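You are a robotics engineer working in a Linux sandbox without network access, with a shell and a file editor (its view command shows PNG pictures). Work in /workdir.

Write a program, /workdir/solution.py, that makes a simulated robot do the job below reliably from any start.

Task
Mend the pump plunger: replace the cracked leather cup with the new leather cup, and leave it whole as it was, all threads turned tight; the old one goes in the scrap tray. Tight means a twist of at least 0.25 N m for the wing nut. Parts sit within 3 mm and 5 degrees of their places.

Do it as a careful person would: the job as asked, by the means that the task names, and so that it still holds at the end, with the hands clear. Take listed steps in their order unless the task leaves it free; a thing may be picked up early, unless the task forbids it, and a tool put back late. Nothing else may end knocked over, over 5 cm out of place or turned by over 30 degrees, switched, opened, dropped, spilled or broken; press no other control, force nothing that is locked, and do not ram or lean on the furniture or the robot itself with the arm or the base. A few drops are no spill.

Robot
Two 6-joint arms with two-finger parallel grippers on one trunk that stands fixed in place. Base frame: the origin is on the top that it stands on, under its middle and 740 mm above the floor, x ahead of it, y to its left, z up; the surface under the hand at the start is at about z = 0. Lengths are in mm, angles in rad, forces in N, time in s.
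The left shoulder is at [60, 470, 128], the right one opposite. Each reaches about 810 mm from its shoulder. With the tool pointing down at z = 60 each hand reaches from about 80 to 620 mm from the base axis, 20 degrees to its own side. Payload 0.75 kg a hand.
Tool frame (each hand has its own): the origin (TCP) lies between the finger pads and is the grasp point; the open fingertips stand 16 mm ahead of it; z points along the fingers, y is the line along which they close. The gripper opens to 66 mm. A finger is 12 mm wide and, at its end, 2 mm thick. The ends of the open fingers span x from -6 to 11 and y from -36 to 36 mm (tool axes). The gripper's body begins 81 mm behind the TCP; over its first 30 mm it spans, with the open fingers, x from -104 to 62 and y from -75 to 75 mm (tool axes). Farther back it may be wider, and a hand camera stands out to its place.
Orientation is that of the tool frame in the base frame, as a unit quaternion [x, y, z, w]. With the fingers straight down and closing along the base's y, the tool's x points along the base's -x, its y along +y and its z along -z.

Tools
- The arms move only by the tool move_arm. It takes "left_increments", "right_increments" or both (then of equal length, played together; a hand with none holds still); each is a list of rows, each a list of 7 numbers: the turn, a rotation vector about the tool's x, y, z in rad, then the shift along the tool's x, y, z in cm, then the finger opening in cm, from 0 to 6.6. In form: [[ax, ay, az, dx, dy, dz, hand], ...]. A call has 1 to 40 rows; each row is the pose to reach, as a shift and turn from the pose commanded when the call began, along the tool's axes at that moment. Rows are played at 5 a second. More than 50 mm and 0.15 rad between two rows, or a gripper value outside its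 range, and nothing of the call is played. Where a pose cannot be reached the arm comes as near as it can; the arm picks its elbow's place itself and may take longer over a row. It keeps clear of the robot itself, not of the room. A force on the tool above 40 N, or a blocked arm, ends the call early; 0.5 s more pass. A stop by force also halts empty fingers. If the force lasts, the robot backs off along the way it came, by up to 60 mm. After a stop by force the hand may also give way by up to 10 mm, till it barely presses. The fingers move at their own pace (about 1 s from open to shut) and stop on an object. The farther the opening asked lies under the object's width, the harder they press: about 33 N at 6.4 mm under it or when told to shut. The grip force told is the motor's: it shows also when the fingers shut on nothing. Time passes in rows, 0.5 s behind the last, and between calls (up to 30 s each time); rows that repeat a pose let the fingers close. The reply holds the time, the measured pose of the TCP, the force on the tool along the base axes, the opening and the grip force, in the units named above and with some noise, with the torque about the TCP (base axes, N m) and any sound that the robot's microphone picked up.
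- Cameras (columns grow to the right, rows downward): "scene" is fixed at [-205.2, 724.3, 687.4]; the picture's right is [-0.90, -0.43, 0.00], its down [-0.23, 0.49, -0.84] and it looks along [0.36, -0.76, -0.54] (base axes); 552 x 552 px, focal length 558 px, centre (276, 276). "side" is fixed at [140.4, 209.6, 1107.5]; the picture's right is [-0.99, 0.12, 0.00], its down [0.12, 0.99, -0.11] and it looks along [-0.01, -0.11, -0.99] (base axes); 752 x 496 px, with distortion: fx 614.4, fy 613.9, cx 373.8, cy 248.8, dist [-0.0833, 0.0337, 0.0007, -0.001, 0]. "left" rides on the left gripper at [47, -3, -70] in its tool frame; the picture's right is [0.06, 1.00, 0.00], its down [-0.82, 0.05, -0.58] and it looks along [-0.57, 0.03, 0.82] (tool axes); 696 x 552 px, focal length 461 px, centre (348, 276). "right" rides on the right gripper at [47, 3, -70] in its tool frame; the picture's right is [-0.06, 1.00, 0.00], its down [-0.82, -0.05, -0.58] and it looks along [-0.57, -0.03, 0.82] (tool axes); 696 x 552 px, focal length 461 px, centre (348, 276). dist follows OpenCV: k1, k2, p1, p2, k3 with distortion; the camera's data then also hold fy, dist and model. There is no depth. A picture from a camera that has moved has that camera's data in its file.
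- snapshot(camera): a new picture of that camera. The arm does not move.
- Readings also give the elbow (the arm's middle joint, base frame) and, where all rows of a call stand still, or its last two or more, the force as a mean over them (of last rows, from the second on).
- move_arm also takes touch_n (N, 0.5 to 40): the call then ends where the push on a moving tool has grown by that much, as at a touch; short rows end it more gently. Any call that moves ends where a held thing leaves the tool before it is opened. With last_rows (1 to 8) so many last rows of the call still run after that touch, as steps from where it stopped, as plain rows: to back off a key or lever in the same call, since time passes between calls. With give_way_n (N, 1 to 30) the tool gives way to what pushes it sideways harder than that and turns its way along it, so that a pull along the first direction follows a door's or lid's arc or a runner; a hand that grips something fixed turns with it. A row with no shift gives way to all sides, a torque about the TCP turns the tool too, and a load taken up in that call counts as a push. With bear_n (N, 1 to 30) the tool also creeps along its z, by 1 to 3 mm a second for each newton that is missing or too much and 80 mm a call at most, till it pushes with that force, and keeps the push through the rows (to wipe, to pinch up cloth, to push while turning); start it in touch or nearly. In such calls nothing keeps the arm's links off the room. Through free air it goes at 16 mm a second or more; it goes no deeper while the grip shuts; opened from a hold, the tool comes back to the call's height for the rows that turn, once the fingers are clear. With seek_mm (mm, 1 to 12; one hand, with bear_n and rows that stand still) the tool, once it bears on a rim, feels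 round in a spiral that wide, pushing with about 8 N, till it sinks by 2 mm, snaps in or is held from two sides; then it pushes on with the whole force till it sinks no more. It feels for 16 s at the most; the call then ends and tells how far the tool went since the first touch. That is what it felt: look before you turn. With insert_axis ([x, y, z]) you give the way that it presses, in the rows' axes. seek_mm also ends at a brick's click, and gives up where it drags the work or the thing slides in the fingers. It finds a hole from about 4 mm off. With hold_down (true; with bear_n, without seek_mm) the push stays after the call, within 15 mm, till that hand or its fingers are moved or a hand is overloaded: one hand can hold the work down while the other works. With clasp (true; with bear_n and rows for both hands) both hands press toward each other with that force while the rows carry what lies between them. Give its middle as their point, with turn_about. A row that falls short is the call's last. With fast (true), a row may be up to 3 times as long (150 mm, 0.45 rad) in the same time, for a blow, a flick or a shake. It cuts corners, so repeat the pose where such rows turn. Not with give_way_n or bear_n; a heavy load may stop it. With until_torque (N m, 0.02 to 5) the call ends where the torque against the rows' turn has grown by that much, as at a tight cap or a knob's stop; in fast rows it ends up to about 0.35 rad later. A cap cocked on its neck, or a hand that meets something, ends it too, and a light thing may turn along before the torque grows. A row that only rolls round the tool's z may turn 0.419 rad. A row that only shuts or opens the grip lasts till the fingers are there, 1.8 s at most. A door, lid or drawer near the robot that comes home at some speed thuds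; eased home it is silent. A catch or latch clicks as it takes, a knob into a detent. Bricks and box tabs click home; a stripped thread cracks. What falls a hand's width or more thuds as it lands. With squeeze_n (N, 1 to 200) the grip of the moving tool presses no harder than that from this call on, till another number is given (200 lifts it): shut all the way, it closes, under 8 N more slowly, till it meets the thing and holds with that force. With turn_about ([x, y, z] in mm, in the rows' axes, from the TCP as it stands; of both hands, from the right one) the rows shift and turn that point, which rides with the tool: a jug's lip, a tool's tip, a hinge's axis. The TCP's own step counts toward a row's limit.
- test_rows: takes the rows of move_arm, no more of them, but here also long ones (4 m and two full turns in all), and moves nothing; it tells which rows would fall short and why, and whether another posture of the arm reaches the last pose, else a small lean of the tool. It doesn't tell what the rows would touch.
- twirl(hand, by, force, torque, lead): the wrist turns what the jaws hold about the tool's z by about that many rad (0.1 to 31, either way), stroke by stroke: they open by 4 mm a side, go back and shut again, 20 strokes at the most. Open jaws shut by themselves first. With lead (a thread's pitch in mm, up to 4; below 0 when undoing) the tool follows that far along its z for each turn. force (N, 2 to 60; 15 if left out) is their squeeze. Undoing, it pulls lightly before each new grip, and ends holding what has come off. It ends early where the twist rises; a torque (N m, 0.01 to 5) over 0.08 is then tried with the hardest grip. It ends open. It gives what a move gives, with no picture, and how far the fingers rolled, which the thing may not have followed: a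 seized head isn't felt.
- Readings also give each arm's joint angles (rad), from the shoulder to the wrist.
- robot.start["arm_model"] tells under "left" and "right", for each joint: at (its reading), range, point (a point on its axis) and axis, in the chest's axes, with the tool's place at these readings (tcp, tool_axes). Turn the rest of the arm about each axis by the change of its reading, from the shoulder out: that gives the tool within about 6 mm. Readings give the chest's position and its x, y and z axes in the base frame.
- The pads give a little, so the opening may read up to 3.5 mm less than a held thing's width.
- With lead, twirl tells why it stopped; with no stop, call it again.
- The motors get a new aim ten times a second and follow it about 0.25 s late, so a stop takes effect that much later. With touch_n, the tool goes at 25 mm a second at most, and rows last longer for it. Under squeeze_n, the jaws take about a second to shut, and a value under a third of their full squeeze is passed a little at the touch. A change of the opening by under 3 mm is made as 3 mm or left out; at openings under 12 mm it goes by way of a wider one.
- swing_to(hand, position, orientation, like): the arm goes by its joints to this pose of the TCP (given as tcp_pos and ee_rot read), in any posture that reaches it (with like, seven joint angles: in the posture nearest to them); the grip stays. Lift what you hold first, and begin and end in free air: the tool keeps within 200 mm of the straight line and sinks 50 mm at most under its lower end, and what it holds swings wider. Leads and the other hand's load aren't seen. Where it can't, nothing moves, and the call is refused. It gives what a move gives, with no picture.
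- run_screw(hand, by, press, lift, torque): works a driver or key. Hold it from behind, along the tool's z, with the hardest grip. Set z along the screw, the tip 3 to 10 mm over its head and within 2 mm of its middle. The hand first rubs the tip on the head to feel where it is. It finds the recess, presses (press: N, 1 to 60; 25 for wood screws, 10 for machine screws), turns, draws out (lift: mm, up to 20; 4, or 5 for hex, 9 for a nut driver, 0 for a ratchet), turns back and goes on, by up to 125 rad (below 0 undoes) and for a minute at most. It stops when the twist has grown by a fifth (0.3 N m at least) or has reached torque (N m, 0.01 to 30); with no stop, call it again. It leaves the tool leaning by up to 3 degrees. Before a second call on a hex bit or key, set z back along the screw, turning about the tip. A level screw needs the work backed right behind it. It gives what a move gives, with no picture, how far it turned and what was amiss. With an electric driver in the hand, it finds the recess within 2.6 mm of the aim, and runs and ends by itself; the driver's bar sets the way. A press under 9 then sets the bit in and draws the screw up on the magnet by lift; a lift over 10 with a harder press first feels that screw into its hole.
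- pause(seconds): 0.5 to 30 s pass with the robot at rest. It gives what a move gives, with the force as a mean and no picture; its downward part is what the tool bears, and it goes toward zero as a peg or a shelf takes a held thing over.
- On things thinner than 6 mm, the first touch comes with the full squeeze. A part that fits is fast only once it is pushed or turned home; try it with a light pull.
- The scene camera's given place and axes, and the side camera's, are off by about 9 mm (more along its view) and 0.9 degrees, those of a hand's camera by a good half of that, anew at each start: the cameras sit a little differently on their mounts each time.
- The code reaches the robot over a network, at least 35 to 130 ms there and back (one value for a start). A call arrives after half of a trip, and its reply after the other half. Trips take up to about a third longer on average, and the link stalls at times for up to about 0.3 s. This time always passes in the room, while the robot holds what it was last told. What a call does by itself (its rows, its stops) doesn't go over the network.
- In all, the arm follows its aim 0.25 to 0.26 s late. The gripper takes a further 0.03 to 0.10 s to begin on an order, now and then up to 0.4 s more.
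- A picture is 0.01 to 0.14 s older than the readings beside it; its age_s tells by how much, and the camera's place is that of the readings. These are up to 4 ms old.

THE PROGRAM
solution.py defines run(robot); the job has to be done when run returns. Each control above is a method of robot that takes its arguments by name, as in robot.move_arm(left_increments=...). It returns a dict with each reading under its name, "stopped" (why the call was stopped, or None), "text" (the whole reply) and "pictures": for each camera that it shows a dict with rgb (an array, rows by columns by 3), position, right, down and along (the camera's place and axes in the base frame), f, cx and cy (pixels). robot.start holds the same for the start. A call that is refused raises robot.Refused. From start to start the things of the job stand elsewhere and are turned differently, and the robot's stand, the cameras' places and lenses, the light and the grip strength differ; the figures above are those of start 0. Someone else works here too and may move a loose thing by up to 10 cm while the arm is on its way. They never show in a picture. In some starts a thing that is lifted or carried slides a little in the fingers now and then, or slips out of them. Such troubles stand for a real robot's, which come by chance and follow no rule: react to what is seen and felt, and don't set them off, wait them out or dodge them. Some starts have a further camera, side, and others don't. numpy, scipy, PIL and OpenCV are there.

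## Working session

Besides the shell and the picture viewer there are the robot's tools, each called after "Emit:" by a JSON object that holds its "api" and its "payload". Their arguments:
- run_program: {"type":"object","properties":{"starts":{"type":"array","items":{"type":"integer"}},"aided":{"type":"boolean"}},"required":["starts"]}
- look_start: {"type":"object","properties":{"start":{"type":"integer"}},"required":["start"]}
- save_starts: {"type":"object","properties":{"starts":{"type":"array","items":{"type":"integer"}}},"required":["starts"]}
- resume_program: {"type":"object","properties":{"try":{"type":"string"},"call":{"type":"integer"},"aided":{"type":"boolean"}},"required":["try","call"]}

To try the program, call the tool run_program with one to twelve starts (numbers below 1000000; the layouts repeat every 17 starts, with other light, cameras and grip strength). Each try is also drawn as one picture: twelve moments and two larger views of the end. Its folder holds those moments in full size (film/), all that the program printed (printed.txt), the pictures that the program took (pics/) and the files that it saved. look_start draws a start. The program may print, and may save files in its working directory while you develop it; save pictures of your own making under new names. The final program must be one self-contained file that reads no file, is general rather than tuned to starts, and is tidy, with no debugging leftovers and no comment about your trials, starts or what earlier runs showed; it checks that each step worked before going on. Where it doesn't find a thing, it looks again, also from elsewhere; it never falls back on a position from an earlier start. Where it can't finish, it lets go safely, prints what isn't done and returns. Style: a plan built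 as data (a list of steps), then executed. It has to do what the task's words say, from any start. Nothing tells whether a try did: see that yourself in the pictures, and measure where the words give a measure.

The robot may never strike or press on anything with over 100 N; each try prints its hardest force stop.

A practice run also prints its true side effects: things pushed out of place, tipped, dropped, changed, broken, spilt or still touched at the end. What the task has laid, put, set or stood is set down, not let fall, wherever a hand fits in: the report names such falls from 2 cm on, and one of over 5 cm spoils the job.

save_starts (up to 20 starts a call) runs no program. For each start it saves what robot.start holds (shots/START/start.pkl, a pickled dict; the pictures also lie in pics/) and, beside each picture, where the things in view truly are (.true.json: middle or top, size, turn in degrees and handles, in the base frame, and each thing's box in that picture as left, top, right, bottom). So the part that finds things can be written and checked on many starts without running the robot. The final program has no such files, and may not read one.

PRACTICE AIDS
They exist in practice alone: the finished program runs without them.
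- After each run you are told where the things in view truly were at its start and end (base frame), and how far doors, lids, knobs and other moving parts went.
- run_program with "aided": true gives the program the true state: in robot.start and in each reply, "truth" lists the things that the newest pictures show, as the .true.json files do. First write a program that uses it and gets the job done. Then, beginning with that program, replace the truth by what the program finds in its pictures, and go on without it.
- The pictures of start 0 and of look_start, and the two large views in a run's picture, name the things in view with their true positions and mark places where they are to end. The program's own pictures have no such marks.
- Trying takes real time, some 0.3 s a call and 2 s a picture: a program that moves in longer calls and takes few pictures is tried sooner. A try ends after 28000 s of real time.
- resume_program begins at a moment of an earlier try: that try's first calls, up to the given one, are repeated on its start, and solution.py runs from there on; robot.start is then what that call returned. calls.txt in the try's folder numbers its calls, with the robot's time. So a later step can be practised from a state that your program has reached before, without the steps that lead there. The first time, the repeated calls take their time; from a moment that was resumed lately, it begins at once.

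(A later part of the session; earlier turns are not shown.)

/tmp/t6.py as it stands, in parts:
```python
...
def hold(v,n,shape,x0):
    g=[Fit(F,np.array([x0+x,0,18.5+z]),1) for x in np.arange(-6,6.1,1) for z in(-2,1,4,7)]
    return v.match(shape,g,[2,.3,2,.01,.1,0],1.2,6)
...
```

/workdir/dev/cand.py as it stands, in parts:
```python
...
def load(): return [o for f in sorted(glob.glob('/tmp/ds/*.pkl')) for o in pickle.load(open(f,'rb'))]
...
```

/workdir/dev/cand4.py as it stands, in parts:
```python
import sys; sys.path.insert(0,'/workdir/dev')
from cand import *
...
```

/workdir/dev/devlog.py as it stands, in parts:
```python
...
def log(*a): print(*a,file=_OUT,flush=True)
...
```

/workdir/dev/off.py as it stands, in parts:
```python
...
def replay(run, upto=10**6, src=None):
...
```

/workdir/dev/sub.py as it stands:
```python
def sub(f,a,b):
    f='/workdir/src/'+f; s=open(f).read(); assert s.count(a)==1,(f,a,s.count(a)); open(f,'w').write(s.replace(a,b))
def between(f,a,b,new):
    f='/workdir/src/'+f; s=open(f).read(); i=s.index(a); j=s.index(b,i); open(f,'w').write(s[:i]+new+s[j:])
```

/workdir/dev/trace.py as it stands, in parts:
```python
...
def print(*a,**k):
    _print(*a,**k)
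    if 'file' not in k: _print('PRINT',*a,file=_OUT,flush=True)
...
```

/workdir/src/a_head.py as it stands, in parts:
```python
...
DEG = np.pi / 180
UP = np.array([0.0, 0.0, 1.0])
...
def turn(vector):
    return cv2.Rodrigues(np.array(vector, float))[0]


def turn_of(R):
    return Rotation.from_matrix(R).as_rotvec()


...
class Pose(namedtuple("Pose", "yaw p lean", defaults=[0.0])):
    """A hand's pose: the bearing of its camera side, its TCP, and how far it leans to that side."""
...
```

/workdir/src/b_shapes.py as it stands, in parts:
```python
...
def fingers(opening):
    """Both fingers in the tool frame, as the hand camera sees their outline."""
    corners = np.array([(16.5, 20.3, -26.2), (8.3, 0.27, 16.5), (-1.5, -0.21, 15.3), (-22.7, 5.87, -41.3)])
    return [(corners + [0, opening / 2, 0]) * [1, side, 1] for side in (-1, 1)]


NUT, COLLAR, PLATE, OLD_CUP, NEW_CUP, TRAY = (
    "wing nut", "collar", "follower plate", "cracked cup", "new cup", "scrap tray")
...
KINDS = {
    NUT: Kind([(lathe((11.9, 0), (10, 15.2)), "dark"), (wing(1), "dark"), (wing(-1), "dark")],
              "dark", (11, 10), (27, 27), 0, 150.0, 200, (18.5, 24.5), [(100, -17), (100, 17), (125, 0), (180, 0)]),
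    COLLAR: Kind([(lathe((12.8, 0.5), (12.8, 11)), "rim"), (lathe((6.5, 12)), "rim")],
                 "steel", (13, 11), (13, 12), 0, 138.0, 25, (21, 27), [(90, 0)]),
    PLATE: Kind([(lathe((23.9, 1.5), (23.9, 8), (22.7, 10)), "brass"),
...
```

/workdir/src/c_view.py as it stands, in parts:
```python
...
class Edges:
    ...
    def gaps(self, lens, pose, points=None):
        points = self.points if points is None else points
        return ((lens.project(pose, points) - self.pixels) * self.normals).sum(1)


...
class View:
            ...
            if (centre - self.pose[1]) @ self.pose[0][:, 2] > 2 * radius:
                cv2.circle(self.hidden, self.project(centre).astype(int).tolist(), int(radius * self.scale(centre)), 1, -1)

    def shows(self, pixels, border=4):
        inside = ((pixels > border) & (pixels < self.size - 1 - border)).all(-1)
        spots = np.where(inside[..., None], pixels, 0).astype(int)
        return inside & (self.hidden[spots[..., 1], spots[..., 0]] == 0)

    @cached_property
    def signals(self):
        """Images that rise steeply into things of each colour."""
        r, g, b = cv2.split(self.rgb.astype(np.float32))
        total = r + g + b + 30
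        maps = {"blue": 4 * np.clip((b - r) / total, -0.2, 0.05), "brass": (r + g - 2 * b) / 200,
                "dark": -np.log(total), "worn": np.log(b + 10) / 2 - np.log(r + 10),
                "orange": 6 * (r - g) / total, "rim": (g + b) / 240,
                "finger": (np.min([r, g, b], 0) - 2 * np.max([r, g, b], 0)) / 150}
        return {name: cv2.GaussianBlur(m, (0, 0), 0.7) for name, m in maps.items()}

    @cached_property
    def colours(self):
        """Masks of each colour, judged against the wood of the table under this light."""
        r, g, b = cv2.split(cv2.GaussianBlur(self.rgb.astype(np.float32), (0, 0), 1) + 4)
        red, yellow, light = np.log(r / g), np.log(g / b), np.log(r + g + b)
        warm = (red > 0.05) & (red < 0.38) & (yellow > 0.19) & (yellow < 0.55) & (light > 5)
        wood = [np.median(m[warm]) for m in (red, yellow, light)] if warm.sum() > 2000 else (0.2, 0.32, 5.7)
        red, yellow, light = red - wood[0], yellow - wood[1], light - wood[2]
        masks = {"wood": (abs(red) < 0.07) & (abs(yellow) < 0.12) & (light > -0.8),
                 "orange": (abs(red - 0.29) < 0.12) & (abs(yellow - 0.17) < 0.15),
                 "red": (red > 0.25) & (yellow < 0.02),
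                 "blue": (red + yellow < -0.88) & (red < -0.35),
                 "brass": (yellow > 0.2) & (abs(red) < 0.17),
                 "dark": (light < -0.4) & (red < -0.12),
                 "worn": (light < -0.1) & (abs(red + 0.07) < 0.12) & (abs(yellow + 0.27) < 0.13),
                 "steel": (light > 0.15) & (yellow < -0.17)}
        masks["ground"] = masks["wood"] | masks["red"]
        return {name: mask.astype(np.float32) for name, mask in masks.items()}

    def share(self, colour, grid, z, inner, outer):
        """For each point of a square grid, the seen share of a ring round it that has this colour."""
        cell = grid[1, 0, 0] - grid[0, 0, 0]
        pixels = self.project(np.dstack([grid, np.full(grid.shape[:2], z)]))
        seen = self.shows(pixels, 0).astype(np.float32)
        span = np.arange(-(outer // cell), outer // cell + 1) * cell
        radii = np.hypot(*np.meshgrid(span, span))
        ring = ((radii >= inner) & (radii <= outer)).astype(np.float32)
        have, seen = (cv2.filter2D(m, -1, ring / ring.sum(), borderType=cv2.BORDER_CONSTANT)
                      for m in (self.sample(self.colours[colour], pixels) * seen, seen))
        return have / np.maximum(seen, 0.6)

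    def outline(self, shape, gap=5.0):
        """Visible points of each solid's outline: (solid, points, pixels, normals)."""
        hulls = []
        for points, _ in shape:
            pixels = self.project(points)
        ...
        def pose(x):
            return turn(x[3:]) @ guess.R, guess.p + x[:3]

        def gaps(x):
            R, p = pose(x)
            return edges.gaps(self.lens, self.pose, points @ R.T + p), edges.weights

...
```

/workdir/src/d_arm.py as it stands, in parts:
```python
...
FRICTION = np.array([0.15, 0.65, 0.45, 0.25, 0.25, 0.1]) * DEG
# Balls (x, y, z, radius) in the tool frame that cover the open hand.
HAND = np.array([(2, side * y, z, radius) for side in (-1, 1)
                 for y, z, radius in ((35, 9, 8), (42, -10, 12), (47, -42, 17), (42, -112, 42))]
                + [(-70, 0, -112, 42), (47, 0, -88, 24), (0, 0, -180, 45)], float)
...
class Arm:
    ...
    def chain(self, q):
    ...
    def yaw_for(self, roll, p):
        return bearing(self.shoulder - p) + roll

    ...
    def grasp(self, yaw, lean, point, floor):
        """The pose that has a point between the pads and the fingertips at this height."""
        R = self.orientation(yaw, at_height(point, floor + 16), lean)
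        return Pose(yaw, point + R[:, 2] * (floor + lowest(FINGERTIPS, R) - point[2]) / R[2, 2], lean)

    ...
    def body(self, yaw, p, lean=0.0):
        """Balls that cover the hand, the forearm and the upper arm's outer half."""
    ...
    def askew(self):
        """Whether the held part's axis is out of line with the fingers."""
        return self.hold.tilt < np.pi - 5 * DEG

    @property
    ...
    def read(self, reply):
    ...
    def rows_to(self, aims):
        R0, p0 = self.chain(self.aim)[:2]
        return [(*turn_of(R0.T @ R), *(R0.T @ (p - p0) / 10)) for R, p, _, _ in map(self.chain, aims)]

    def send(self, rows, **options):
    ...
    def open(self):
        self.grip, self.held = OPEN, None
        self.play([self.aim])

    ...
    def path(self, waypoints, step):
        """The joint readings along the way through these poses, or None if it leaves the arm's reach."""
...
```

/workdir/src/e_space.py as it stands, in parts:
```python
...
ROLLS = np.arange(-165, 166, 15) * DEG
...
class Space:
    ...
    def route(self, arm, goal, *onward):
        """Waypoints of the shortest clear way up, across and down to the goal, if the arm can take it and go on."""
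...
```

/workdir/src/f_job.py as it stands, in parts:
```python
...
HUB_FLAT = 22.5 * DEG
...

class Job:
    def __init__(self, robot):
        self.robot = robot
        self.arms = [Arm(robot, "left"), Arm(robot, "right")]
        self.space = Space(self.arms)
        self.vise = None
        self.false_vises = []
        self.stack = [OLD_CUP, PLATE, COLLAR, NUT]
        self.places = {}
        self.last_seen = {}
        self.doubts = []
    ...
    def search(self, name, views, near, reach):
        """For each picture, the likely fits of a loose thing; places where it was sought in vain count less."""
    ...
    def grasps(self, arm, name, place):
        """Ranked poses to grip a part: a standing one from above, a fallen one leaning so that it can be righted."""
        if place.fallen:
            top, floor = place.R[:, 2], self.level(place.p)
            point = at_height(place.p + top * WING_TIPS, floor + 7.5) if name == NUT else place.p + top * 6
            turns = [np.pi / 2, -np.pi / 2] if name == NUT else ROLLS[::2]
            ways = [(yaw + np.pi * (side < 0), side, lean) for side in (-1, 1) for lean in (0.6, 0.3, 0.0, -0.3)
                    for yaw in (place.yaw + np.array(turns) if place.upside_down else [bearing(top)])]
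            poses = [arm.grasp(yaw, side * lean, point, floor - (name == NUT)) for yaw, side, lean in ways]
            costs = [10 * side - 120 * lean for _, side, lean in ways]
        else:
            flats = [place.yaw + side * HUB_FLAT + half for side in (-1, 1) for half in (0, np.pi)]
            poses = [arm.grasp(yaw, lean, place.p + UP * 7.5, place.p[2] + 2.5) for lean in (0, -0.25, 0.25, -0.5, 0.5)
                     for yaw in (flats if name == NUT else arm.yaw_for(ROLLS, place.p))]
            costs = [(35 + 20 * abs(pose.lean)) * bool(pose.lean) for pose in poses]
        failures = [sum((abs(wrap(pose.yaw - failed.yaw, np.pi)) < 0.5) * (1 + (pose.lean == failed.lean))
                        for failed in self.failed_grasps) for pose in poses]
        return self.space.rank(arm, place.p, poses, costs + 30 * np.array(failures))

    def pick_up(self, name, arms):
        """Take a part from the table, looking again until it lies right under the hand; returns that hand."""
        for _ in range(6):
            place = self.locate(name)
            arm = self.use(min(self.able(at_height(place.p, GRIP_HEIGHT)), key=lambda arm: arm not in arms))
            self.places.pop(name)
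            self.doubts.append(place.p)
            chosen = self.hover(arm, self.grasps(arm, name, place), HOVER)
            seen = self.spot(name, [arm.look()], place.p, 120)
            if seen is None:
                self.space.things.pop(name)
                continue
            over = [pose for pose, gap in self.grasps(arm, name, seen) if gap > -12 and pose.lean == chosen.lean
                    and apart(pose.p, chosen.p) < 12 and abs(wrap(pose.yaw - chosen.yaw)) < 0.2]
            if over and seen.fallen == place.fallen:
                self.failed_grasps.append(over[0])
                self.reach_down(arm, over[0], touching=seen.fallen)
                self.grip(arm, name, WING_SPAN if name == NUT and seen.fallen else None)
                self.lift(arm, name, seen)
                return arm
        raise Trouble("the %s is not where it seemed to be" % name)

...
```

View /workdir/v/m.png

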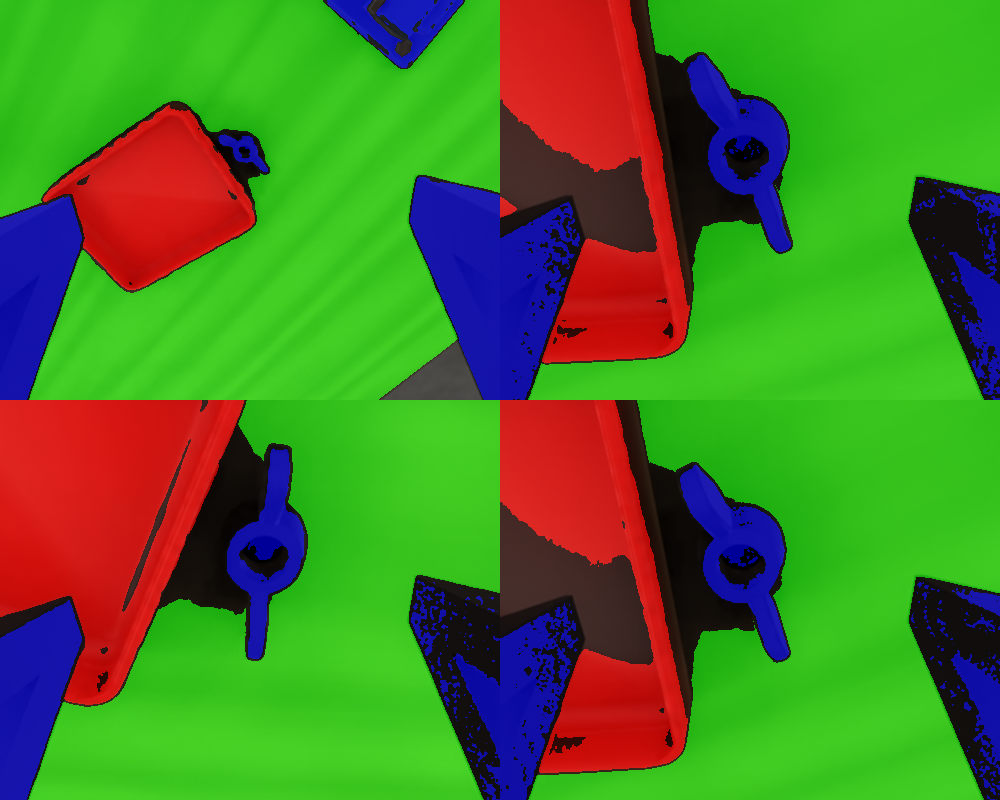

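```bash
cd /workdir && (python3 dev/cand4.py > /tmp/before.txt; true) && python3 - <<'E'
import sys; sys.path.insert(0,'dev')
from sub import *
between('c_view.py','''    @cached_property
    def signals(self):''','''    def share(self, colour, grid''','''    @cached_property
    def tones(self):
        """How red, yellow and light each pixel is, judged against the wood of the table under this light."""
        r, g, b = cv2.split(cv2.GaussianBlur(self.rgb.astype(np.float32), (0, 0), 1) + 4)
        tones = red, yellow, light = np.log(r / g), np.log(g / b), np.log(r + g + b)
        warm = (red > 0.05) & (red < 0.38) & (yellow > 0.19) & (yellow < 0.55) & (light > 5)
        wood = [np.median(tone[warm]) for tone in tones] if warm.sum() > 2000 else (0.2, 0.32, 5.7)
        return [tone - of_wood for tone, of_wood in zip(tones, wood)]

    @cached_property
    def colours(self):
        """Masks of each colour."""
        red, yellow, light = self.tones
        masks = {"wood": (abs(red) < 0.07) & (abs(yellow) < 0.12) & (light > -0.8),
                 "shade": (red > -0.05) & (yellow < 0.12) & (light < -0.5),
                 "orange": (abs(red - 0.29) < 0.12) & (abs(yellow - 0.17) < 0.15),
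                 "red": (red > 0.25) & (yellow < 0.02),
                 "pink": (red > 0.1) & (yellow < -0.1),
                 "blue": (red + yellow < -0.88) & (red < -0.35),
                 "brass": (yellow > 0.2) & (abs(red) < 0.17),
                 "dark": (light < -0.4) & (red < -0.12),
                 "worn": (light < -0.1) & (abs(red + 0.07) < 0.12) & (abs(yellow + 0.27) < 0.13),
                 "steel": (light > 0.15) & (yellow < -0.17)}
        masks["ground"] = masks["wood"] | masks["shade"] | masks["red"] | masks["pink"]
        return {name: mask.astype(np.float32) for name, mask in masks.items()}

    @cached_property
    def signals(self):
        """Images that rise steeply into things of each colour."""
        r, g, b = cv2.split(self.rgb.astype(np.float32))
        total = r + g + b + 30
        shade = self.colours["shade"] * (self.tones[2] + 0.5)
        maps = {"blue": 4 * np.clip((b - r) / total, -0.2, 0.05), "brass": (r + g - 2 * b) / 200,
                "dark": shade - np.log(total), "worn": np.log(b + 10) / 2 - np.log(r + 10),
                "orange": 6 * (r - g) / total, "rim": (g + b) / 240,
                "finger": (np.min([r, g, b], 0) - 2 * np.max([r, g, b], 0)) / 150}
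        return {name: cv2.GaussianBlur(m, (0, 0), 0.7) for name, m in maps.items()}

''')
sub('d_arm.py','''        R0, p0 = self.chain(self.aim)[:2]
        return [(*turn_of(R0.T @ R), *(R0.T @ (p - p0) / 10)) for R, p, _, _ in map(self.chain, aims)]
''','''        """Rows through these joint angles, their turns running on past a half turn."""
        R0, p0 = self.chain(self.aim)[:2]
        rows, last = [], np.zeros(3)
        for R, p, _, _ in map(self.chain, aims):
            short = turn_of(R0.T @ R)
            last = short * (1 - 2 * np.pi / np.linalg.norm(short)) if short @ last < -1 else short
            rows.append((*last, *(R0.T @ (p - p0) / 10)))
        return rows
''')
sub('d_arm.py','''# Balls (x, y, z, radius) in the tool frame that cover the open hand.
HAND = np.array([(2, side * y, z, radius) for side in (-1, 1)
                 for y, z, radius in ((35, 9, 8), ''','''# Balls (x, y, z, radius) in the tool frame that cover the open hand and the way of its fingertips.
HAND = np.array([(2, side * y, z, radius) for side in (-1, 1)
                 for y, z, radius in ((20, 9, 8), (35, 9, 8), ''')
sub('d_arm.py','''        """Whether the held part's axis is out of line with the fingers."""
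        return self.hold.tilt < np.pi - 5 * DEG
''','''        """Whether the held part's axis is out of line with the fingers, or the nut hangs by its wings."""
        return self.hold.tilt < np.pi - 5 * DEG or self.width > KINDS[self.held].width[1]
''')
sub('f_job.py','''            flats = [place.yaw + side * HUB_FLAT + half for side in (-1, 1) for half in (0, np.pi)]
            poses = [arm.grasp(yaw, lean, place.p + UP * 7.5, place.p[2] + 2.5) for lean in (0, -0.25, 0.25, -0.5, 0.5)
                     for yaw in (flats if name == NUT else arm.yaw_for(ROLLS, place.p))]
            costs = [(35 + 20 * abs(pose.lean)) * bool(pose.lean) for pose in poses]
''','''            flats = [place.yaw + angle + half for angle in (-HUB_FLAT, HUB_FLAT, np.pi / 2) for half in (0, np.pi)]
            poses = [arm.grasp(yaw, lean, place.p + UP * 7.5, place.p[2] + 2.5) for lean in (0, -0.25, 0.25, -0.5, 0.5)
                     for yaw in (flats if name == NUT else arm.yaw_for(ROLLS, place.p))]
            costs = [(35 + 20 * abs(pose.lean)) * bool(pose.lean) + 40 * by_wings(name, place, pose) for pose in poses]
''')
sub('f_job.py','''WING_SPAN if name == NUT and seen.fallen else None)''','''WING_SPAN if by_wings(name, seen, over[0]) else None)''')
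sub('f_job.py','''

class Job:''','''

def by_wings(name, place, pose):
    """Whether a hand in this pose takes the nut by its wing tips."""
    return name == NUT and abs(np.sin(pose.yaw - place.yaw)) > 0.7 or name == NUT and place.fallen


class Job:''')
sub('f_job.py','''    return name == NUT and abs(np.sin(pose.yaw - place.yaw)) > 0.7 or name == NUT and place.fallen''','''    return name == NUT and (place.fallen or abs(np.sin(pose.yaw - place.yaw)) > 0.7)''')
E
(python3 dev/cand4.py 0 & python3 dev/cand4.py 1; wait); cat /tmp/before.txt; echo; python3 dev/cand4.py
```

```text
wing nut scan T 61 [0.21 0.23 0.24 0.27 0.37 0.41 0.45] med 0.69 wrong 4 F [0.35 0.35 0.35 0.34 0.33 0.31 0.3 ]
wing nut fixed T 18 [0.4  0.45 0.6  0.76 0.78 0.79 0.81] med 0.82 wrong 2 F [0.46 0.45 0.45 0.43 0.42 0.36 0.35]
wing nut hover T 93 [0.06 0.1  0.17 0.19 0.26 0.3  0.31] med 0.78 wrong 2 F [0.24 0.23 0.23 0.23 0.22 0.22 0.22]
collar scan T 17 [0.63 0.67 0.7  0.7  0.7  0.72 0.77] med 0.78 wrong 0 F [0.34 0.34 0.28 0.28 0.26 0.26 0.25]
collar fixed T 6 [0.17 0.17 0.17 0.6  0.78 0.83] med 0.38 wrong 0 F [0.38 0.36 0.36 0.35 0.35 0.35 0.34]
collar hover T 55 [0.3  0.48 0.64 0.66 0.67 0.68 0.68] med 0.72 wrong 0 F [0.36 0.25 0.22 0.22 0.2  0.18 0.17]
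follower plate scan T 12 [0.24 0.29 0.38 0.56 0.6  0.69 0.79] med 0.74 wrong 0 F [0.28 0.27 0.17 0.16 0.16 0.16 0.15]
follower plate fixed T 6 [0.82 0.82 0.88 0.91 0.93 0.97] med 0.89 wrong 0 F [0.3  0.28 0.28 0.27 0.27 0.27 0.26]
follower plate hover T 41 [0.49 0.77 0.81 0.82 0.84 0.85 0.85] med 0.87 wrong 1 F [0.08 0.06]
cracked cup scan T 10 [0.15 0.24 0.26 0.32 0.33 0.39 0.4 ] med 0.36 wrong 0 F [0.4  0.34 0.31 0.24 0.24 0.23 0.23]
cracked cup fixed T 5 [0.1  0.26 0.9  0.9  0.93] med 0.90 wrong 0 F [0.48 0.47 0.45 0.45 0.45 0.44 0.42]
cracked cup hover T 24 [0.05 0.07 0.18 0.81 0.84 0.87 0.89] med 0.93 wrong 0 F [0.28 0.24 0.23 0.23 0.23 0.23 0.22]
new cup scan T 55 [0.15 0.16 0.44 0.46 0.47 0.48 0.49] med 0.77 wrong 0 F []
new cup fixed T 25 [0.25 0.31 0.43 0.7  0.8  0.8  0.82] med 0.89 wrong 0 F []
new cup hover T 32 [0.2  0.5  0.51 0.55 0.57 0.57 0.59] med 0.85 wrong 0 F [0.09]

wing nut scan T 65 [0.1  0.18 0.22 0.24 0.26 0.31 0.41] med 0.72 wrong 0 F [0.46 0.36 0.35 0.32 0.31 0.3  0.3 ]
wing nut fixed T 20 [0.42 0.5  0.6  0.64 0.65 0.67 0.76] med 0.82 wrong 7 F [0.46 0.45 0.41 0.37 0.37 0.35 0.35]
wing nut hover T 94 [0.06 0.07 0.17 0.18 0.2  0.27 0.3 ] med 0.77 wrong 1 F [0.25 0.23 0.22 0.22 0.22 0.21 0.21]
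collar scan T 17 [0.63 0.67 0.7  0.7  0.7  0.72 0.77] med 0.78 wrong 0 F [0.36 0.34 0.32 0.32 0.3  0.27 0.27]
collar fixed T 7 [0.17 0.17 0.17 0.54 0.58 0.78 0.83] med 0.54 wrong 1 F [0.46 0.38 0.36 0.35 0.35 0.35 0.34]
collar hover T 55 [0.3  0.48 0.64 0.66 0.67 0.67 0.68] med 0.72 wrong 0 F [0.42 0.36 0.33 0.25 0.23 0.22 0.21]
follower plate scan T 12 [0.23 0.3  0.38 0.56 0.59 0.74 0.79] med 0.77 wrong 0 F [0.3  0.28 0.23 0.16 0.16 0.16 0.16]
follower plate fixed T 6 [0.82 0.82 0.88 0.91 0.93 0.97] med 0.89 wrong 0 F [0.42 0.33 0.32 0.3  0.3  0.29 0.28]
follower plate hover T 41 [0.37 0.77 0.82 0.82 0.84 0.84 0.85] med 0.87 wrong 0 F [0.11 0.06]
cracked cup scan T 10 [0.23 0.25 0.36 0.39 0.4  0.43 0.48] med 0.41 wrong 2 F [0.4  0.4  0.34 0.24 0.24 0.23 0.23]
cracked cup fixed T 10 [0.1  0.11 0.11 0.11 0.11 0.11 0.31] med 0.11 wrong 0 F [0.48 0.47 0.45 0.45 0.43 0.43 0.42]
cracked cup hover T 25 [0.08 0.21 0.28 0.49 0.84 0.88 0.9 ] med 0.94 wrong 1 F [0.28 0.24 0.24 0.23 0.23 0.23 0.23]
new cup scan T 55 [0.19 0.2  0.44 0.46 0.48 0.49 0.5 ] med 0.80 wrong 0 F []
new cup fixed T 25 [0.25 0.33 0.45 0.7  0.82 0.86 0.87] med 0.91 wrong 0 F []
new cup hover T 32 [0.21 0.5  0.51 0.55 0.57 0.57 0.59] med 0.86 wrong 0 F [0.13]
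```

View /workdir/v/m.png

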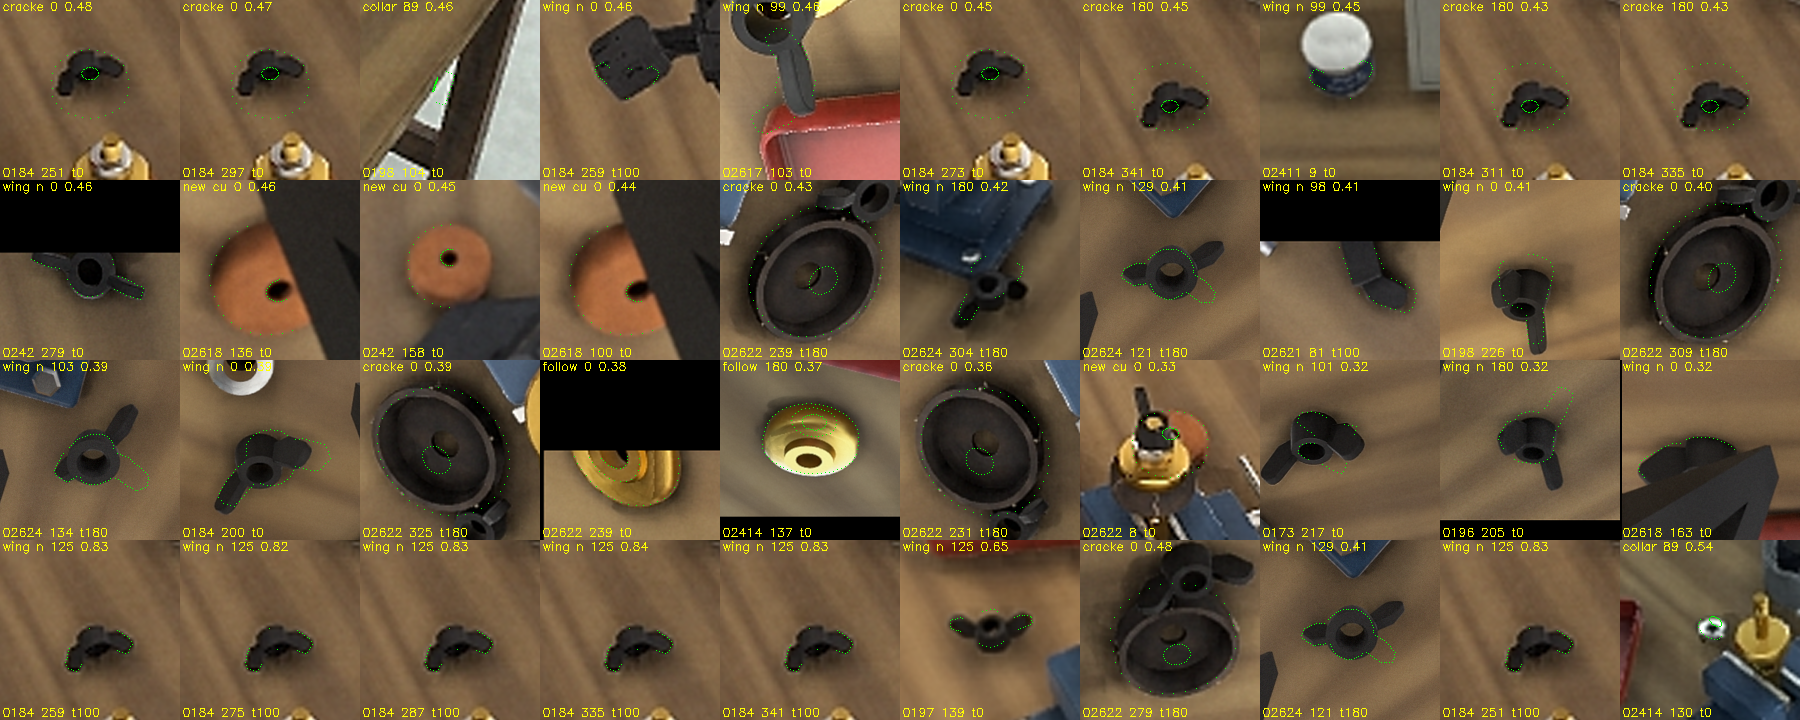

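```bash
cd /workdir && for r in 207 209; do grep -B6 -A6 "short by" runs/027_start$r/out.txt | grep -v test_rows | grep -B5 -A5 "move_arm.*short by" | cut -c1-260; echo ------; done; grep -B12 "askew in" runs/027_start205/out.txt | cut -c1-220 | tail -14
```

```text
#223-223 able [[ 79.52 310.03  18.5 ]] -> [L]  
#223-223 park [R] -> None [ 300.6 -470.1  325.1] roll 0.00 F[ 0. -0.  1.] Mz 0.02 op 66.0 
#224   route left via [ 50. 275. 326.] to [ 80. 310.  62.] roll 0.52 lean 0.00 gaps 37..-50..-6 stretch 0.35
#225 hover Pose([ 79.5 310.   17.6] yaw 127 lean 0.00) rank 0 gap 7
#226 spot collar 0.26 -> Fit([ 79.3 309.    0.6] yaw 0 tilt 0.0 sh 0.64)  | others []
#234 move_arm t=353.3 left hand out of reach, approached as far as the arm can: row 1 (row 1: the arm would meet the robot's body; short by 3.0 mm and 0.0 rad)
#226-234 reach_down [L, Pose([ 79.3 309.   19.1] yaw 127 lean 0.00)] TROUBLE the left arm fell short of its aim
PRINT Trying to fit the collar: the left arm fell short of its aim.
#234-236 recover [] -> None  
#236-236 able [[176.63 182.61 185.  ]] -> [L]  
#236-236 able [[ 79.34 308.98  18.5 ]] -> [L]  
------
#318-318 able [[108.77 -29.13  18.5 ]] -> [R, L]  
#318-318 park [L] -> None [300.5 469.6 325.1] roll 0.00 F[-0. -0.  0.] Mz -0.04 op 66.1 
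#319   route right via [139. -43. 327.] to [101. -46.  62.] roll 2.78 lean -0.30 gaps 61..-1..2 stretch 0.74
#320 hover Pose([100.6 -45.9  16.1] yaw 64 lean -0.30) rank 0 gap -8
#321 spot wing nut 0.26 -> Fit([108.1 -28.8  15.9] yaw -25 tilt 125.3 sh 0.60)  | others [(85, -21, 100, 0.21)]
#324 move_arm t=467.1 right hand out of reach, approached as far as the arm can: row 4 (row 4: the arm would meet the robot's body; short by 5.0 mm and 0.0 rad)
#321-324 reach_down [R, Pose([100.4 -45.6  16.1] yaw 66 lean -0.30)] TROUBLE the right arm fell short of its aim
PRINT Trying to start the wing nut on its thread: the right arm fell short of its aim.
#324-326 recover [] -> None  
#326-326 able [[223.85 -64.17 185.  ]] -> [R]  
#326-326 able [[108.08 -28.76  18.5 ]] -> [R, L]  
------
#220-221 lift [R, collar, Fit([ 200.5 -209.5   -1.8] yaw 0 tilt 0.0 sh 0.54)] -> None [ 200.8 -208.6   64.8] roll 0.00 F[-0.  1. -5.] Mz 0.08 op 23.2 Fit([ 0.4 -0.  18.7] yaw -0 tilt 179.8 sh 1.00)
#222 test_rows t=None every row is in reach
#222   route right via [ 198. -104.  220.] to [196.   1. 212.] roll 0.00 lean 0.00 gaps 57..11..11 stretch 0.93
#224-224 sight_hold [view] -> None rod+[  8.6  22.  215.7] roll 0.00 F[3. 8. 3.] Mz 0.00 op 23.2 Fit([ 1.9 -0.  20.1] yaw -0 tilt 174.4 sh 0.76)
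#224   cal right n 9 pts 82/82 med 0.30 moved [-0.08 -0.04  0.12]  [-0.18  0.24 -0.13  2.28 -2.14 -0.14]
#224-224 parking [[R], [189.27 -22.32   0.  ]] -> [ 200. -210.    0.]  
#225 test_rows t=None every row is in reach
#225   route right via [ 199. -105.  220.] to [ 200. -210.   62.] roll -0.00 lean 0.10 gaps 17..15..45 stretch 0.53
#226 hover Pose([ 200.  -210.    19.7] yaw -118 lean 0.10) rank 0 gap 36
#227-227 sight_hold [view] -> None [ 199.  -210.6   62. ] roll -0.01 F[0. 0. 3.] Mz -0.01 op 23.2 Fit([ 1.9  0.  20.2] yaw -0 tilt 174.4 sh 0.86)
#232 spot collar 0.26 -> Fit([ 201.2 -207.1   -1.6] yaw -0 tilt 0.0 sh 0.65)  | others []
#224-232 set_down [R, [ 200. -210.    0.]] -> view [ 187.7 -202.1   63.4] roll -0.04 F[ 0.  0. -5.] Mz 0.00 op 66.1 
#221-232 put_on_stud [R, 0.00, 10] TROUBLE the collar sat askew in the fingers
PRINT Trying to fit the collar: the collar sat askew in the fingers.
```

```bash
cd /workdir && grep -h "  route [lr]" runs/027_*/out.txt | awk '{for(i=1;i<=NF;i++) if($i=="gaps"){split($(i+1),a,"\\.\\."); if(a[2]+0<-12) print}}' | cut -c1-170 | head -20; grep -n "parking\|spot collar" runs/027_start207/out.txt | cut -c1-160
cat > /tmp/a.py <<'E'
import sys; sys.path.insert(0,'/workdir/dev')
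from off import *
ns,views,arms=replay('027_start207',223)
globals().update({k:v for k,v in ns.items() if k in 'KINDS NUT placed lies at_height Pose HAND'.split()})
j=ns['_J'][0]; a=arms['left']; s=j.space
print(a.pose)
goal=Pose(127*np.pi/180,np.array([79.5,310,62.]))
s.route.__func__
ns['Arm'].can_follow=lambda *a:True
w=s.route(a,goal); print(w)
for p in a.poses(w,25):
    b=a.body(*p); g=s.gaps(b,(a,)); k=g.argmin()
    who=[n for n,ps in s.things.items() for q in ps if q.gaps(b[k:k+1])[0]-b[k,3]<g[k]+.1]
    print(p.p.round(),k,b[k].round(),'%.0f'%g[k],who)
E
python3 /tmp/a.py | tail -45
```

```text
#309   route right via [  74. -111.  325.] to [ 48. -63.  62.] roll -2.45 lean -0.30 gaps 88..-20..8 stretch 0.71
#346   route right via [ 51. -88. 130.] to [  57. -116.   62.] roll -1.87 lean -0.65 gaps -5..-24..1 stretch 0.62
#182   route left via [166. 313. 328.] to [105. 326.  62.] roll -0.25 lean -0.50 gaps 52..-31..30 stretch 0.33
#191   route left via [ 74. 284. 325.] to [ 44. 242.  62.] roll -1.80 lean -0.50 gaps 32..-33..44 stretch 0.44
#224   route left via [ 50. 275. 326.] to [ 80. 310.  62.] roll 0.52 lean 0.00 gaps 37..-50..-6 stretch 0.35
#251   route left via [131. 235. 325.] to [186. 160. 212.] roll 0.00 lean 0.00 gaps -22..-50..11 stretch 0.72
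#255   route right via [ 154. -290.  326.] to [  78. -279.   62.] roll 1.95 lean -0.30 gaps 55..-28..8 stretch 0.39
#259   route right via [ 150. -199.  325.] to [ 220. -120.  325.] roll 2.50 lean 0.00 gaps 6..-27..88 stretch 0.91
90:#88-88 parking [[L], [176.63 182.61   0.  ]] -> [ 40. 130.   0.]  
106:#106-106 parking [[L], [176.63 182.61   0.  ]] -> [ 10. 240.   0.]  
111:#114 spot collar 0.26 -> Fit([ 11.5 239.6   0.8] yaw 0 tilt 0.0 sh 0.80)  | others []
122:#122-122 parking [[L], [176.63 182.61   0.  ]] -> [370. 190.   0.]  
199:#208 spot collar 0.26 -> None  | others []
212:#223 spot collar 0.47 -> Fit([ 79.5 310.   -0.9] yaw -0 tilt 0.0 sh 0.76)  | others [(-454, -156, 0, 0.2), (-493, -116, 0, 0.19)]
218:#226 spot collar 0.26 -> Fit([ 79.3 309.    0.6] yaw 0 tilt 0.0 sh 0.64)  | others []
231:#240 spot collar 0.26 -> Fit([ 78.9 308.5   0.7] yaw 0 tilt 0.0 sh 0.52)  | others []
Pose(yaw=np.float64(3.8947633177800824), p=array([ 19.48, 239.93, 325.58]), lean=np.float64(-0.008193123501627795))
[Pose(yaw=np.float64(3.8947633177800824), p=array([ 19.48, 239.93, 325.58]), lean=np.float64(-0.008193123501627795)), Pose(yaw=np.float64(3.0283604178060957), p=array([ 49.49, 274.97, 325.58]), lean=np.float64(-0.0040965617508138975)), Pose(yaw=2.2165681500327987, p=array([ 79.5 , 310.  , 325.58]), lean=np.float64(0.0)), Pose(yaw=2.2165681500327987, p=array([ 79.5, 310. ,  62. ]), lean=0.0)]
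[ 19. 240. 326.] 16 [ 69. 521. 429.  42.] 37 ['the unseen room on the left']
[ 23. 244. 326.] 16 [ 69. 526. 429.  42.] 32 ['the unseen room on the left']
[ 27. 249. 326.] 16 [ 69. 530. 428.  42.] 28 ['the unseen room on the left']
[ 31. 253. 326.] 16 [ 68. 535. 427.  42.] 23 ['the unseen room on the left']
[ 34. 257. 326.] 16 [ 68. 539. 426.  42.] 19 ['the unseen room on the left']
[ 38. 262. 326.] 16 [ 67. 543. 425.  42.] 15 ['the unseen room on the left']
[ 42. 266. 326.] 16 [ 66. 548. 424.  42.] 10 ['the unseen room on the left']
[ 46. 271. 326.] 16 [ 65. 552. 423.  42.] 6 ['the unseen room on the left']
[ 49. 275. 326.] 16 [ 64. 556. 421.  42.] 2 ['the unseen room on the left']
[ 53. 279. 326.] 16 [ 63. 560. 420.  42.] -2 ['the unseen room on the left']
[ 57. 284. 326.] 16 [ 61. 564. 419.  42.] -6 ['the unseen room on the left']
[ 61. 288. 326.] 16 [ 59. 568. 418.  42.] -10 ['the unseen room on the left']
[ 64. 292. 326.] 16 [ 57. 572. 416.  42.] -14 ['the unseen room on the left']
[ 68. 297. 326.] 16 [ 55. 575. 415.  42.] -17 ['the unseen room on the left']
[ 72. 301. 326.] 16 [ 52. 579. 414.  42.] -21 ['the unseen room on the left']
[ 76. 306. 326.] 16 [ 49. 582. 412.  42.] -24 ['the unseen room on the left']
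[ 80. 310. 326.] 16 [ 46. 585. 411.  42.] -27 ['the unseen room on the left']
[ 80. 310. 302.] 16 [ 45. 593. 408.  42.] -35 ['the unseen room on the left']
[ 80. 310. 278.] 16 [ 44. 599. 405.  42.] -41 ['the unseen room on the left']
[ 80. 310. 254.] 16 [ 44. 603. 403.  42.] -45 ['the unseen room on the left']
[ 80. 310. 230.] 16 [ 43. 606. 401.  42.] -48 ['the unseen room on the left']
[ 80. 310. 206.] 16 [ 43. 608. 401.  42.] -50 ['the unseen room on the left']
[ 80. 310. 182.] 16 [ 43. 607. 401.  42.] -49 ['the unseen room on the left']
[ 80. 310. 158.] 16 [ 44. 604. 402.  42.] -46 ['the unseen room on the left']
[ 80. 310. 134.] 16 [ 44. 599. 405.  42.] -41 ['the unseen room on the left']
[ 80. 310. 110.] 16 [ 45. 591. 408.  42.] -33 ['the unseen room on the left']
[ 80. 310.  86.] 16 [ 47. 580. 413.  42.] -22 ['the unseen room on the left']
[ 80. 310.  62.] 16 [ 49. 564. 419.  42.] -6 ['the unseen room on the left']
```

```bash
cd /workdir && for r in runs/027_*; do echo $r; awk '/=== .* start the wing/{f=1} /=== .* tighten/{f=0} f' $r/out.txt | grep -A3 "put_on_stud.*->" | grep -v PRINT | sed 's/-> None//; s/put_on_stud \[., 1.57, 3.50\]/put/' | cut -c1-110 | head -9;  done 2>&1 | grep -v "^===\|^--" | head -70; awk '/=== .* start the wing/{f=1} /=== .* tighten/{f=0} f' runs/027_start207/out.txt | grep -v "regrip\| grip\|test_rows" | cut -c1-170 | sed -n 14,34p
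```

```text
runs/027_start200
#275-288 put  rod+[  2.9   0.4 179.6] roll 1.58 F[ 1. -0. 14.] Mz 0.02 op 21.3 
#288-289 spin [-3.14]  rod+[  5.1  -0.9 178.7] roll -1.56 F[ 3. -0. 12.] Mz 0.04 op 21.3 
#289-290 thread_holds [R] -> False rod+[  4.8  -0.6 187.1] roll -1.56 F[-0.  0. -4.] Mz -0.02 op 21.3 
runs/027_start201
#248-257 put  rod+[ -3.1   0.5 182. ] roll 1.56 F[-1. -1. 15.] Mz -0.02 op 20.7 
#257-258 spin [-3.14]  rod+[  2.8  -1.1 180.9] roll -1.56 F[ 2. -1. 14.] Mz 0.08 op 20.7 
#258-260 thread_holds [R] -> True rod+[  3.   -1.  182.4] roll -1.56 F[ 2. -2. 14.] Mz 0.08 op 20.1 
runs/027_start202
#255-268 put  rod+[  0.4  -0.1 178.9] roll 1.57 F[2. 8. 6.] Mz 0.06 op 21.5 
#268-269 spin [-3.14]  rod+[ -0.7   0.1 178.2] roll -1.55 F[1. 6. 2.] Mz 0.06 op 21.5 
#269-271 thread_holds [R] -> True rod+[ -0.6   0.2 178.2] roll -1.56 F[3. 8. 5.] Mz 0.02 op 21.5 
runs/027_start203
#423-428 put  rod+[  0.6  -0.2 177.5] roll 1.57 F[ 1. -1. 10.] Mz 0.00 op 21.3 
#428-429 spin [-3.14]  rod+[ -0.7   0.  176.7] roll -1.56 F[-0.  0. 11.] Mz 0.03 op 21.3 
#429-431 thread_holds [R] -> True rod+[ -0.7   0.2 176.7] roll -1.56 F[ 0. -1. 14.] Mz 0.03 op 21.3 
runs/027_start204
#242-255 put  rod+[ -1.1  -0.  178.2] roll 1.57 F[-1.  2. 11.] Mz -0.02 op 21.2 
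#255-256 spin [-3.14]  rod+[  1.2   0.7 177.2] roll -1.55 F[ 0. -0.  8.] Mz 0.08 op 21.2 
#256-258 thread_holds [L] -> True rod+[  1.3   0.5 177.3] roll -1.56 F[-0.  2. 13.] Mz 0.10 op 21.2 
runs/027_start205
#264-270 put  rod+[  0.3  -0.4 180.2] roll 1.57 F[2. 6. 8.] Mz 0.01 op 21.2 
#270-271 spin [-3.14]  rod+[ -0.8   0.1 179.6] roll -1.56 F[ 1.  4. -1.] Mz 0.04 op 20.9 
#271-273 thread_holds [R] -> True rod+[ -0.8   0.1 180. ] roll -1.56 F[1. 6. 9.] Mz 0.03 op 20.9 
runs/027_start206
#285-294 put  rod+[ -0.9  -0.2 177.7] roll 1.58 F[-0.  1. 14.] Mz 0.02 op 21.2 
#294-295 spin [-3.14]  rod+[  1.1   0.1 176.7] roll -1.56 F[0. 2. 9.] Mz 0.01 op 21.2 
#295-297 thread_holds [L] -> True rod+[  0.9   0.4 182. ] roll -1.56 F[ 1.  3. 20.] Mz 0.08 op 20.0 
runs/027_start207
#275-288 put  rod+[ -2.2  -0.9 176.6] roll 1.58 F[ 0.  2. 14.] Mz -0.04 op 21.4 
#288-289 spin [-3.14]  rod+[  2.    1.1 175.1] roll -1.56 F[ 3.  1. 11.] Mz 0.07 op 21.4 
#289-290 thread_holds [L] -> False rod+[  2.1   0.8 178.4] roll -1.56 F[  2.  -4. -18.] Mz -0.02 op 21.4 
runs/027_start208
#281-288 put  rod+[  0.6  -0.1 176.1] roll 1.57 F[-1.  1. 14.] Mz 0.02 op 21.6 
#288-289 spin [-3.14]  rod+[ -0.9   0.2 175.1] roll -1.55 F[ 0.  2. 10.] Mz 0.07 op 21.3 
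#289-291 thread_holds [R] -> True rod+[ -0.9   0.2 175.1] roll -1.56 F[-1.  1. 14.] Mz 0.03 op 21.6 
runs/027_start209
#413-421 put  rod+[ -1.    0.5 177. ] roll 1.57 F[ 1.  2. 13.] Mz 0.05 op 21.3 
#421-422 spin [-3.14]  rod+[  1.   -0.2 175.9] roll -1.56 F[ 0. -3.  5.] Mz 0.07 op 21.3 
#422-424 thread_holds [R] -> True rod+[  1.1  -0.2 176.7] roll -1.57 F[ 1.  2. 12.] Mz 0.05 op 21.3 
runs/027_start210
#328-334 put  rod+[  0.7   0.3 177.1] roll 1.57 F[-1.  1. 11.] Mz -0.03 op 21.5 
#334-335 spin [-3.14]  rod+[ -0.6  -0.2 176.2] roll -1.56 F[-1.  2.  6.] Mz 0.07 op 21.5 
#335-337 thread_holds [L] -> True rod+[ -0.7  -0.1 177.4] roll -1.57 F[-1. -0. 12.] Mz 0.05 op 21.5 
runs/027_start211
#288-289 spin [-3.14] -> None rod+[  2.    1.1 175.1] roll -1.56 F[ 3.  1. 11.] Mz 0.07 op 21.4 
#289-290 thread_holds [L] -> False rod+[  2.1   0.8 178.4] roll -1.56 F[  2.  -4. -18.] Mz -0.02 op 21.4 
PRINT Trying to start the wing nut on its thread: the wing nut has not taken the thread.
#291 move_arm t=426.7 stopped in row 5 (left hand): the held thing left the tool; the commanded pose is now the measured one
#290-291 recover [] TROUBLE the wing nut left the fingers
PRINT Trying to start the wing nut on its thread: the wing nut left the fingers.
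#294   route left via [176. 188. 220.] to [173. 192. 212.] roll 0.00 lean 0.00 gaps 16..9..9 stretch 0.68
#296   cal left n 9 pts 76/107 med 0.30 moved [-0.   -0.    0.01]  [ 0.38  0.41 -0.58 -0.93 -1.42  2.52]
#293-296 shows_on_rod [L, wing nut] -> True rod+[ -3.7   9.1 211.1] roll -0.00 F[ 1. -2.  3.] Mz -0.04 op 65.7 
#291-296 recover [] -> None  
=== #296 run the wing nut down t=433.1
#296-296 park [R] -> None [ 300.6 -470.1  325.1] roll 0.00 F[ 0. -0.  1.] Mz 0.02 op 66.0 
#297   route left via [173. 192. 212.] to [173. 192. 212.] roll -0.00 lean 0.00 gaps 9..9..9 stretch 0.68
#299   cal left n 9 pts 184/191 med 0.90 moved [-0.04  0.16 -0.03]  [ 0.45  0.5  -0.47 -0.93 -1.49  2.56]
#296-299 sight_nut [L] -> Fit([176.7 182.3 159.1] yaw 37 tilt 0.0 sh 0.90) rod+[ -5.    8.7 212.4] roll 0.00 F[ 2. -4.  2.] Mz -0.01 op 65.7 
#300-308 reach_down [L, Pose([176.6 182.6 179.1] yaw 239 lean 0.00)] -> None rod+[  0.    0.2 179.3] roll 2.21 F[ 0. -1.  3.] Mz 0.03 op 65.7 
#299-308 reach_for_hub [L, Fit([176.7 182.3 159.1] yaw 37 tilt 0.0 sh 0.90), -1] -> 4.17 rod+[  0.    0.2 179.3] roll 2.21 F[ 0. -1.  3.] Mz 0.03 op 65.7 
#309-310 spin [-3.14] -> None rod+[  0.1   0.5 176.7] roll -0.91 F[1. 0. 1.] Mz 0.03 op 21.4 
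#311-312 spin [3.14] -> None rod+[ -0.2   0.1 175.4] roll 2.21 F[-0. -1. -1.] Mz 0.01 op 66.0 
#314-315 spin [-3.14] -> None rod+[ -0.    0.3 176.7] roll -0.90 F[ 2. -3. -5.] Mz 0.03 op 21.4 
#316-317 spin [3.13] -> None rod+[  0.5   0.2 179.4] roll 2.21 F[ 0. -1. -2.] Mz 0.06 op 65.7 
```

```bash
cd /workdir && python3 - <<'E'
import pickle,numpy as np
rec=pickle.load(open('runs/027_start200/rec.pkl','rb'))
for i in range(277,291):
    n,kw,r=rec[i]; rows=kw.get('right_increments')
    print(i,n,len(rows) if rows else '',np.round(rows[-1],2) if rows else '',{k:v for k,v in kw.items() if 'incr' not in k},r.get('right_tcp_pos'),r.get('right_ft_force'))
E
grep "put_on_stud.*->\|shows_on" runs/027_start200/out.txt | cut -c1-150
grep -h -B1 "thread_holds" runs/0{19,24,26,27}_*/out.txt | grep -v "^--" | python3 -c "
import sys,re
L=sys.stdin.read().split('\n'); out=[]
for a,b in zip(L,L[1:]):
    if 'thread_holds' in b and '-> False' in b and 'spin' in a:
        z=lambda s:float(re.search(r'rod\+\[([^]]*)\]',s).group(1).split()[2]); F=float(re.search(r'F\[([^]]*)\]',b).group(1).split()[2])
        out.append((round(z(b)-z(a),1),F))
print(sorted(out))"
```

```text
277 move_arm 38 [ -0.03   0.04  -2.35   4.39  21.49 -13.71   0.  ] {} [221.1, -242.4, 208.1] [1.0, 1.1, 2.5]
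278 snapshot   {'camera': 'right'} None None
279 move_arm 2 [ 0.01 -0.01  0.01  2.46 -0.04  1.92  0.  ] {} [240.5, -257.4, 188.3] [1.0, 0.3, 2.3]
280 move_arm 1 [ 0.01 -0.   -0.   -0.12 -0.19  0.11  0.  ] {} [240.8, -255.9, 185.9] [0.7, 0.3, 0.3]
281 move_arm 1 [ 0.02 -0.   -0.   -0.04  0.16 -0.55  0.  ] {} [240.5, -254.9, 187.3] [3.2, 3.1, -0.3]
282 move_arm 1 [-0.01  0.01 -0.    0.2   0.04  0.25  0.  ] {} [240.1, -257.3, 188.0] [0.2, 0.1, -0.3]
283 move_arm 1 [-0.   -0.01  0.   -0.16 -0.2   0.25  0.  ] {} [239.4, -255.5, 187.4] [-0.8, -1.3, 0.6]
284 move_arm 1 [ 0.01 -0.    0.    0.07  0.02 -0.25  0.  ] {} [240.0, -255.4, 187.1] [0.5, 0.6, -0.3]
285 move_arm 1 [ 0.01  0.01 -0.    0.12  0.12 -0.25  0.  ] {} [240.2, -256.4, 187.1] [0.3, 0.5, -3.5]
286 move_arm 1 [ 0.   -0.    0.   -0.06 -0.04 -0.04  0.  ] {} [240.2, -256.4, 187.4] [1.5, 2.2, -3.0]
287 move_arm 1 [-0.01 -0.    0.   -0.04 -0.13  0.29  0.  ] {} [241.2, -255.2, 187.3] [0.1, 0.5, -0.5]
288 move_arm 7 [-0.02 -0.    0.    0.04  0.19  1.63  0.  ] {} [242.1, -254.6, 180.6] [1.1, -0.5, 14.5]
289 move_arm 13 [0.   0.   3.14 0.   0.   0.   0.  ] {'until_torque': 0.2} [244.3, -255.9, 179.7] [2.6, -0.1, 12.0]
290 move_arm 4 [-0.03  0.   -0.   -0.29  0.35 -2.1   0.  ] {} [244.0, -255.6, 188.2] [-0.1, 0.4, -4.2]
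#87-90 shows_on_rod [R, wing nut] -> False rod+[ -5.7  -6.8 214.5] roll 0.00 F[3. 2. 2.] Mz 0.03 op 65.7 
#190-203 put_on_stud [R, 0.00, 10] -> None rod+[  0.2  -0.  157. ] roll -0.00 F[ 1. -1.  2.] Mz -0.02 op 54.0 
#206-209 shows_on_rod [R, new cup] -> True rod+[ -6.2  -7.8 211.7] roll 0.00 F[1. 1. 3.] Mz -0.01 op 66.0 
#217-228 put_on_stud [R, 0.00, 10] -> None rod+[ -0.6  -0.7 170.5] roll 0.00 F[0. 1. 1.] Mz -0.03 op 47.2 
#231-234 shows_on_rod [R, follower plate] -> True rod+[ -5.1  -7.1 212.6] roll 0.00 F[-0.  1.  3.] Mz 0.00 op 66.0 
#250-256 put_on_stud [R, 0.00, 10] -> None rod+[  1.9   1.6 172.7] roll 0.00 F[1. 0. 3.] Mz 0.04 op 24.8 
#259-262 shows_on_rod [R, collar] -> True rod+[ -6.4  -6.7 210.6] roll 0.00 F[0. 2. 3.] Mz -0.05 op 65.8 
#275-288 put_on_stud [R, 1.57, 3.50] -> None rod+[  2.9   0.4 179.6] roll 1.58 F[ 1. -0. 14.] Mz 0.02 op 21.3 
[(3.3, -18.0), (4.1, -4.0), (4.8, -3.0), (4.9, -4.0), (5.0, -4.0), (5.0, -4.0), (5.1, -4.0), (5.2, -4.0), (5.7, -4.0), (5.8, -4.0), (5.8, -2.0), (6.0, -4.0), (6.1, -4.0), (6.3, -5.0), (6.3, -3.0), (6.5, -4.0), (6.6, -3.0), (6.8, -4.0), (7.0, -3.0), (7.0, -1.0), (7.1, -5.0), (7.2, -3.0), (7.3, -4.0), (7.3, -4.0), (7.3, -3.0), (7.5, -4.0), (7.5, -4.0), (7.7, -4.0), (7.7, -3.0), (7.9, -3.0), (8.3, -2.0), (8.4, -4.0), (8.6, -3.0), (8.7, -4.0), (9.0, -4.0), (9.4, -4.0), (9.4, -3.0), (10.8, -2.0)]
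```

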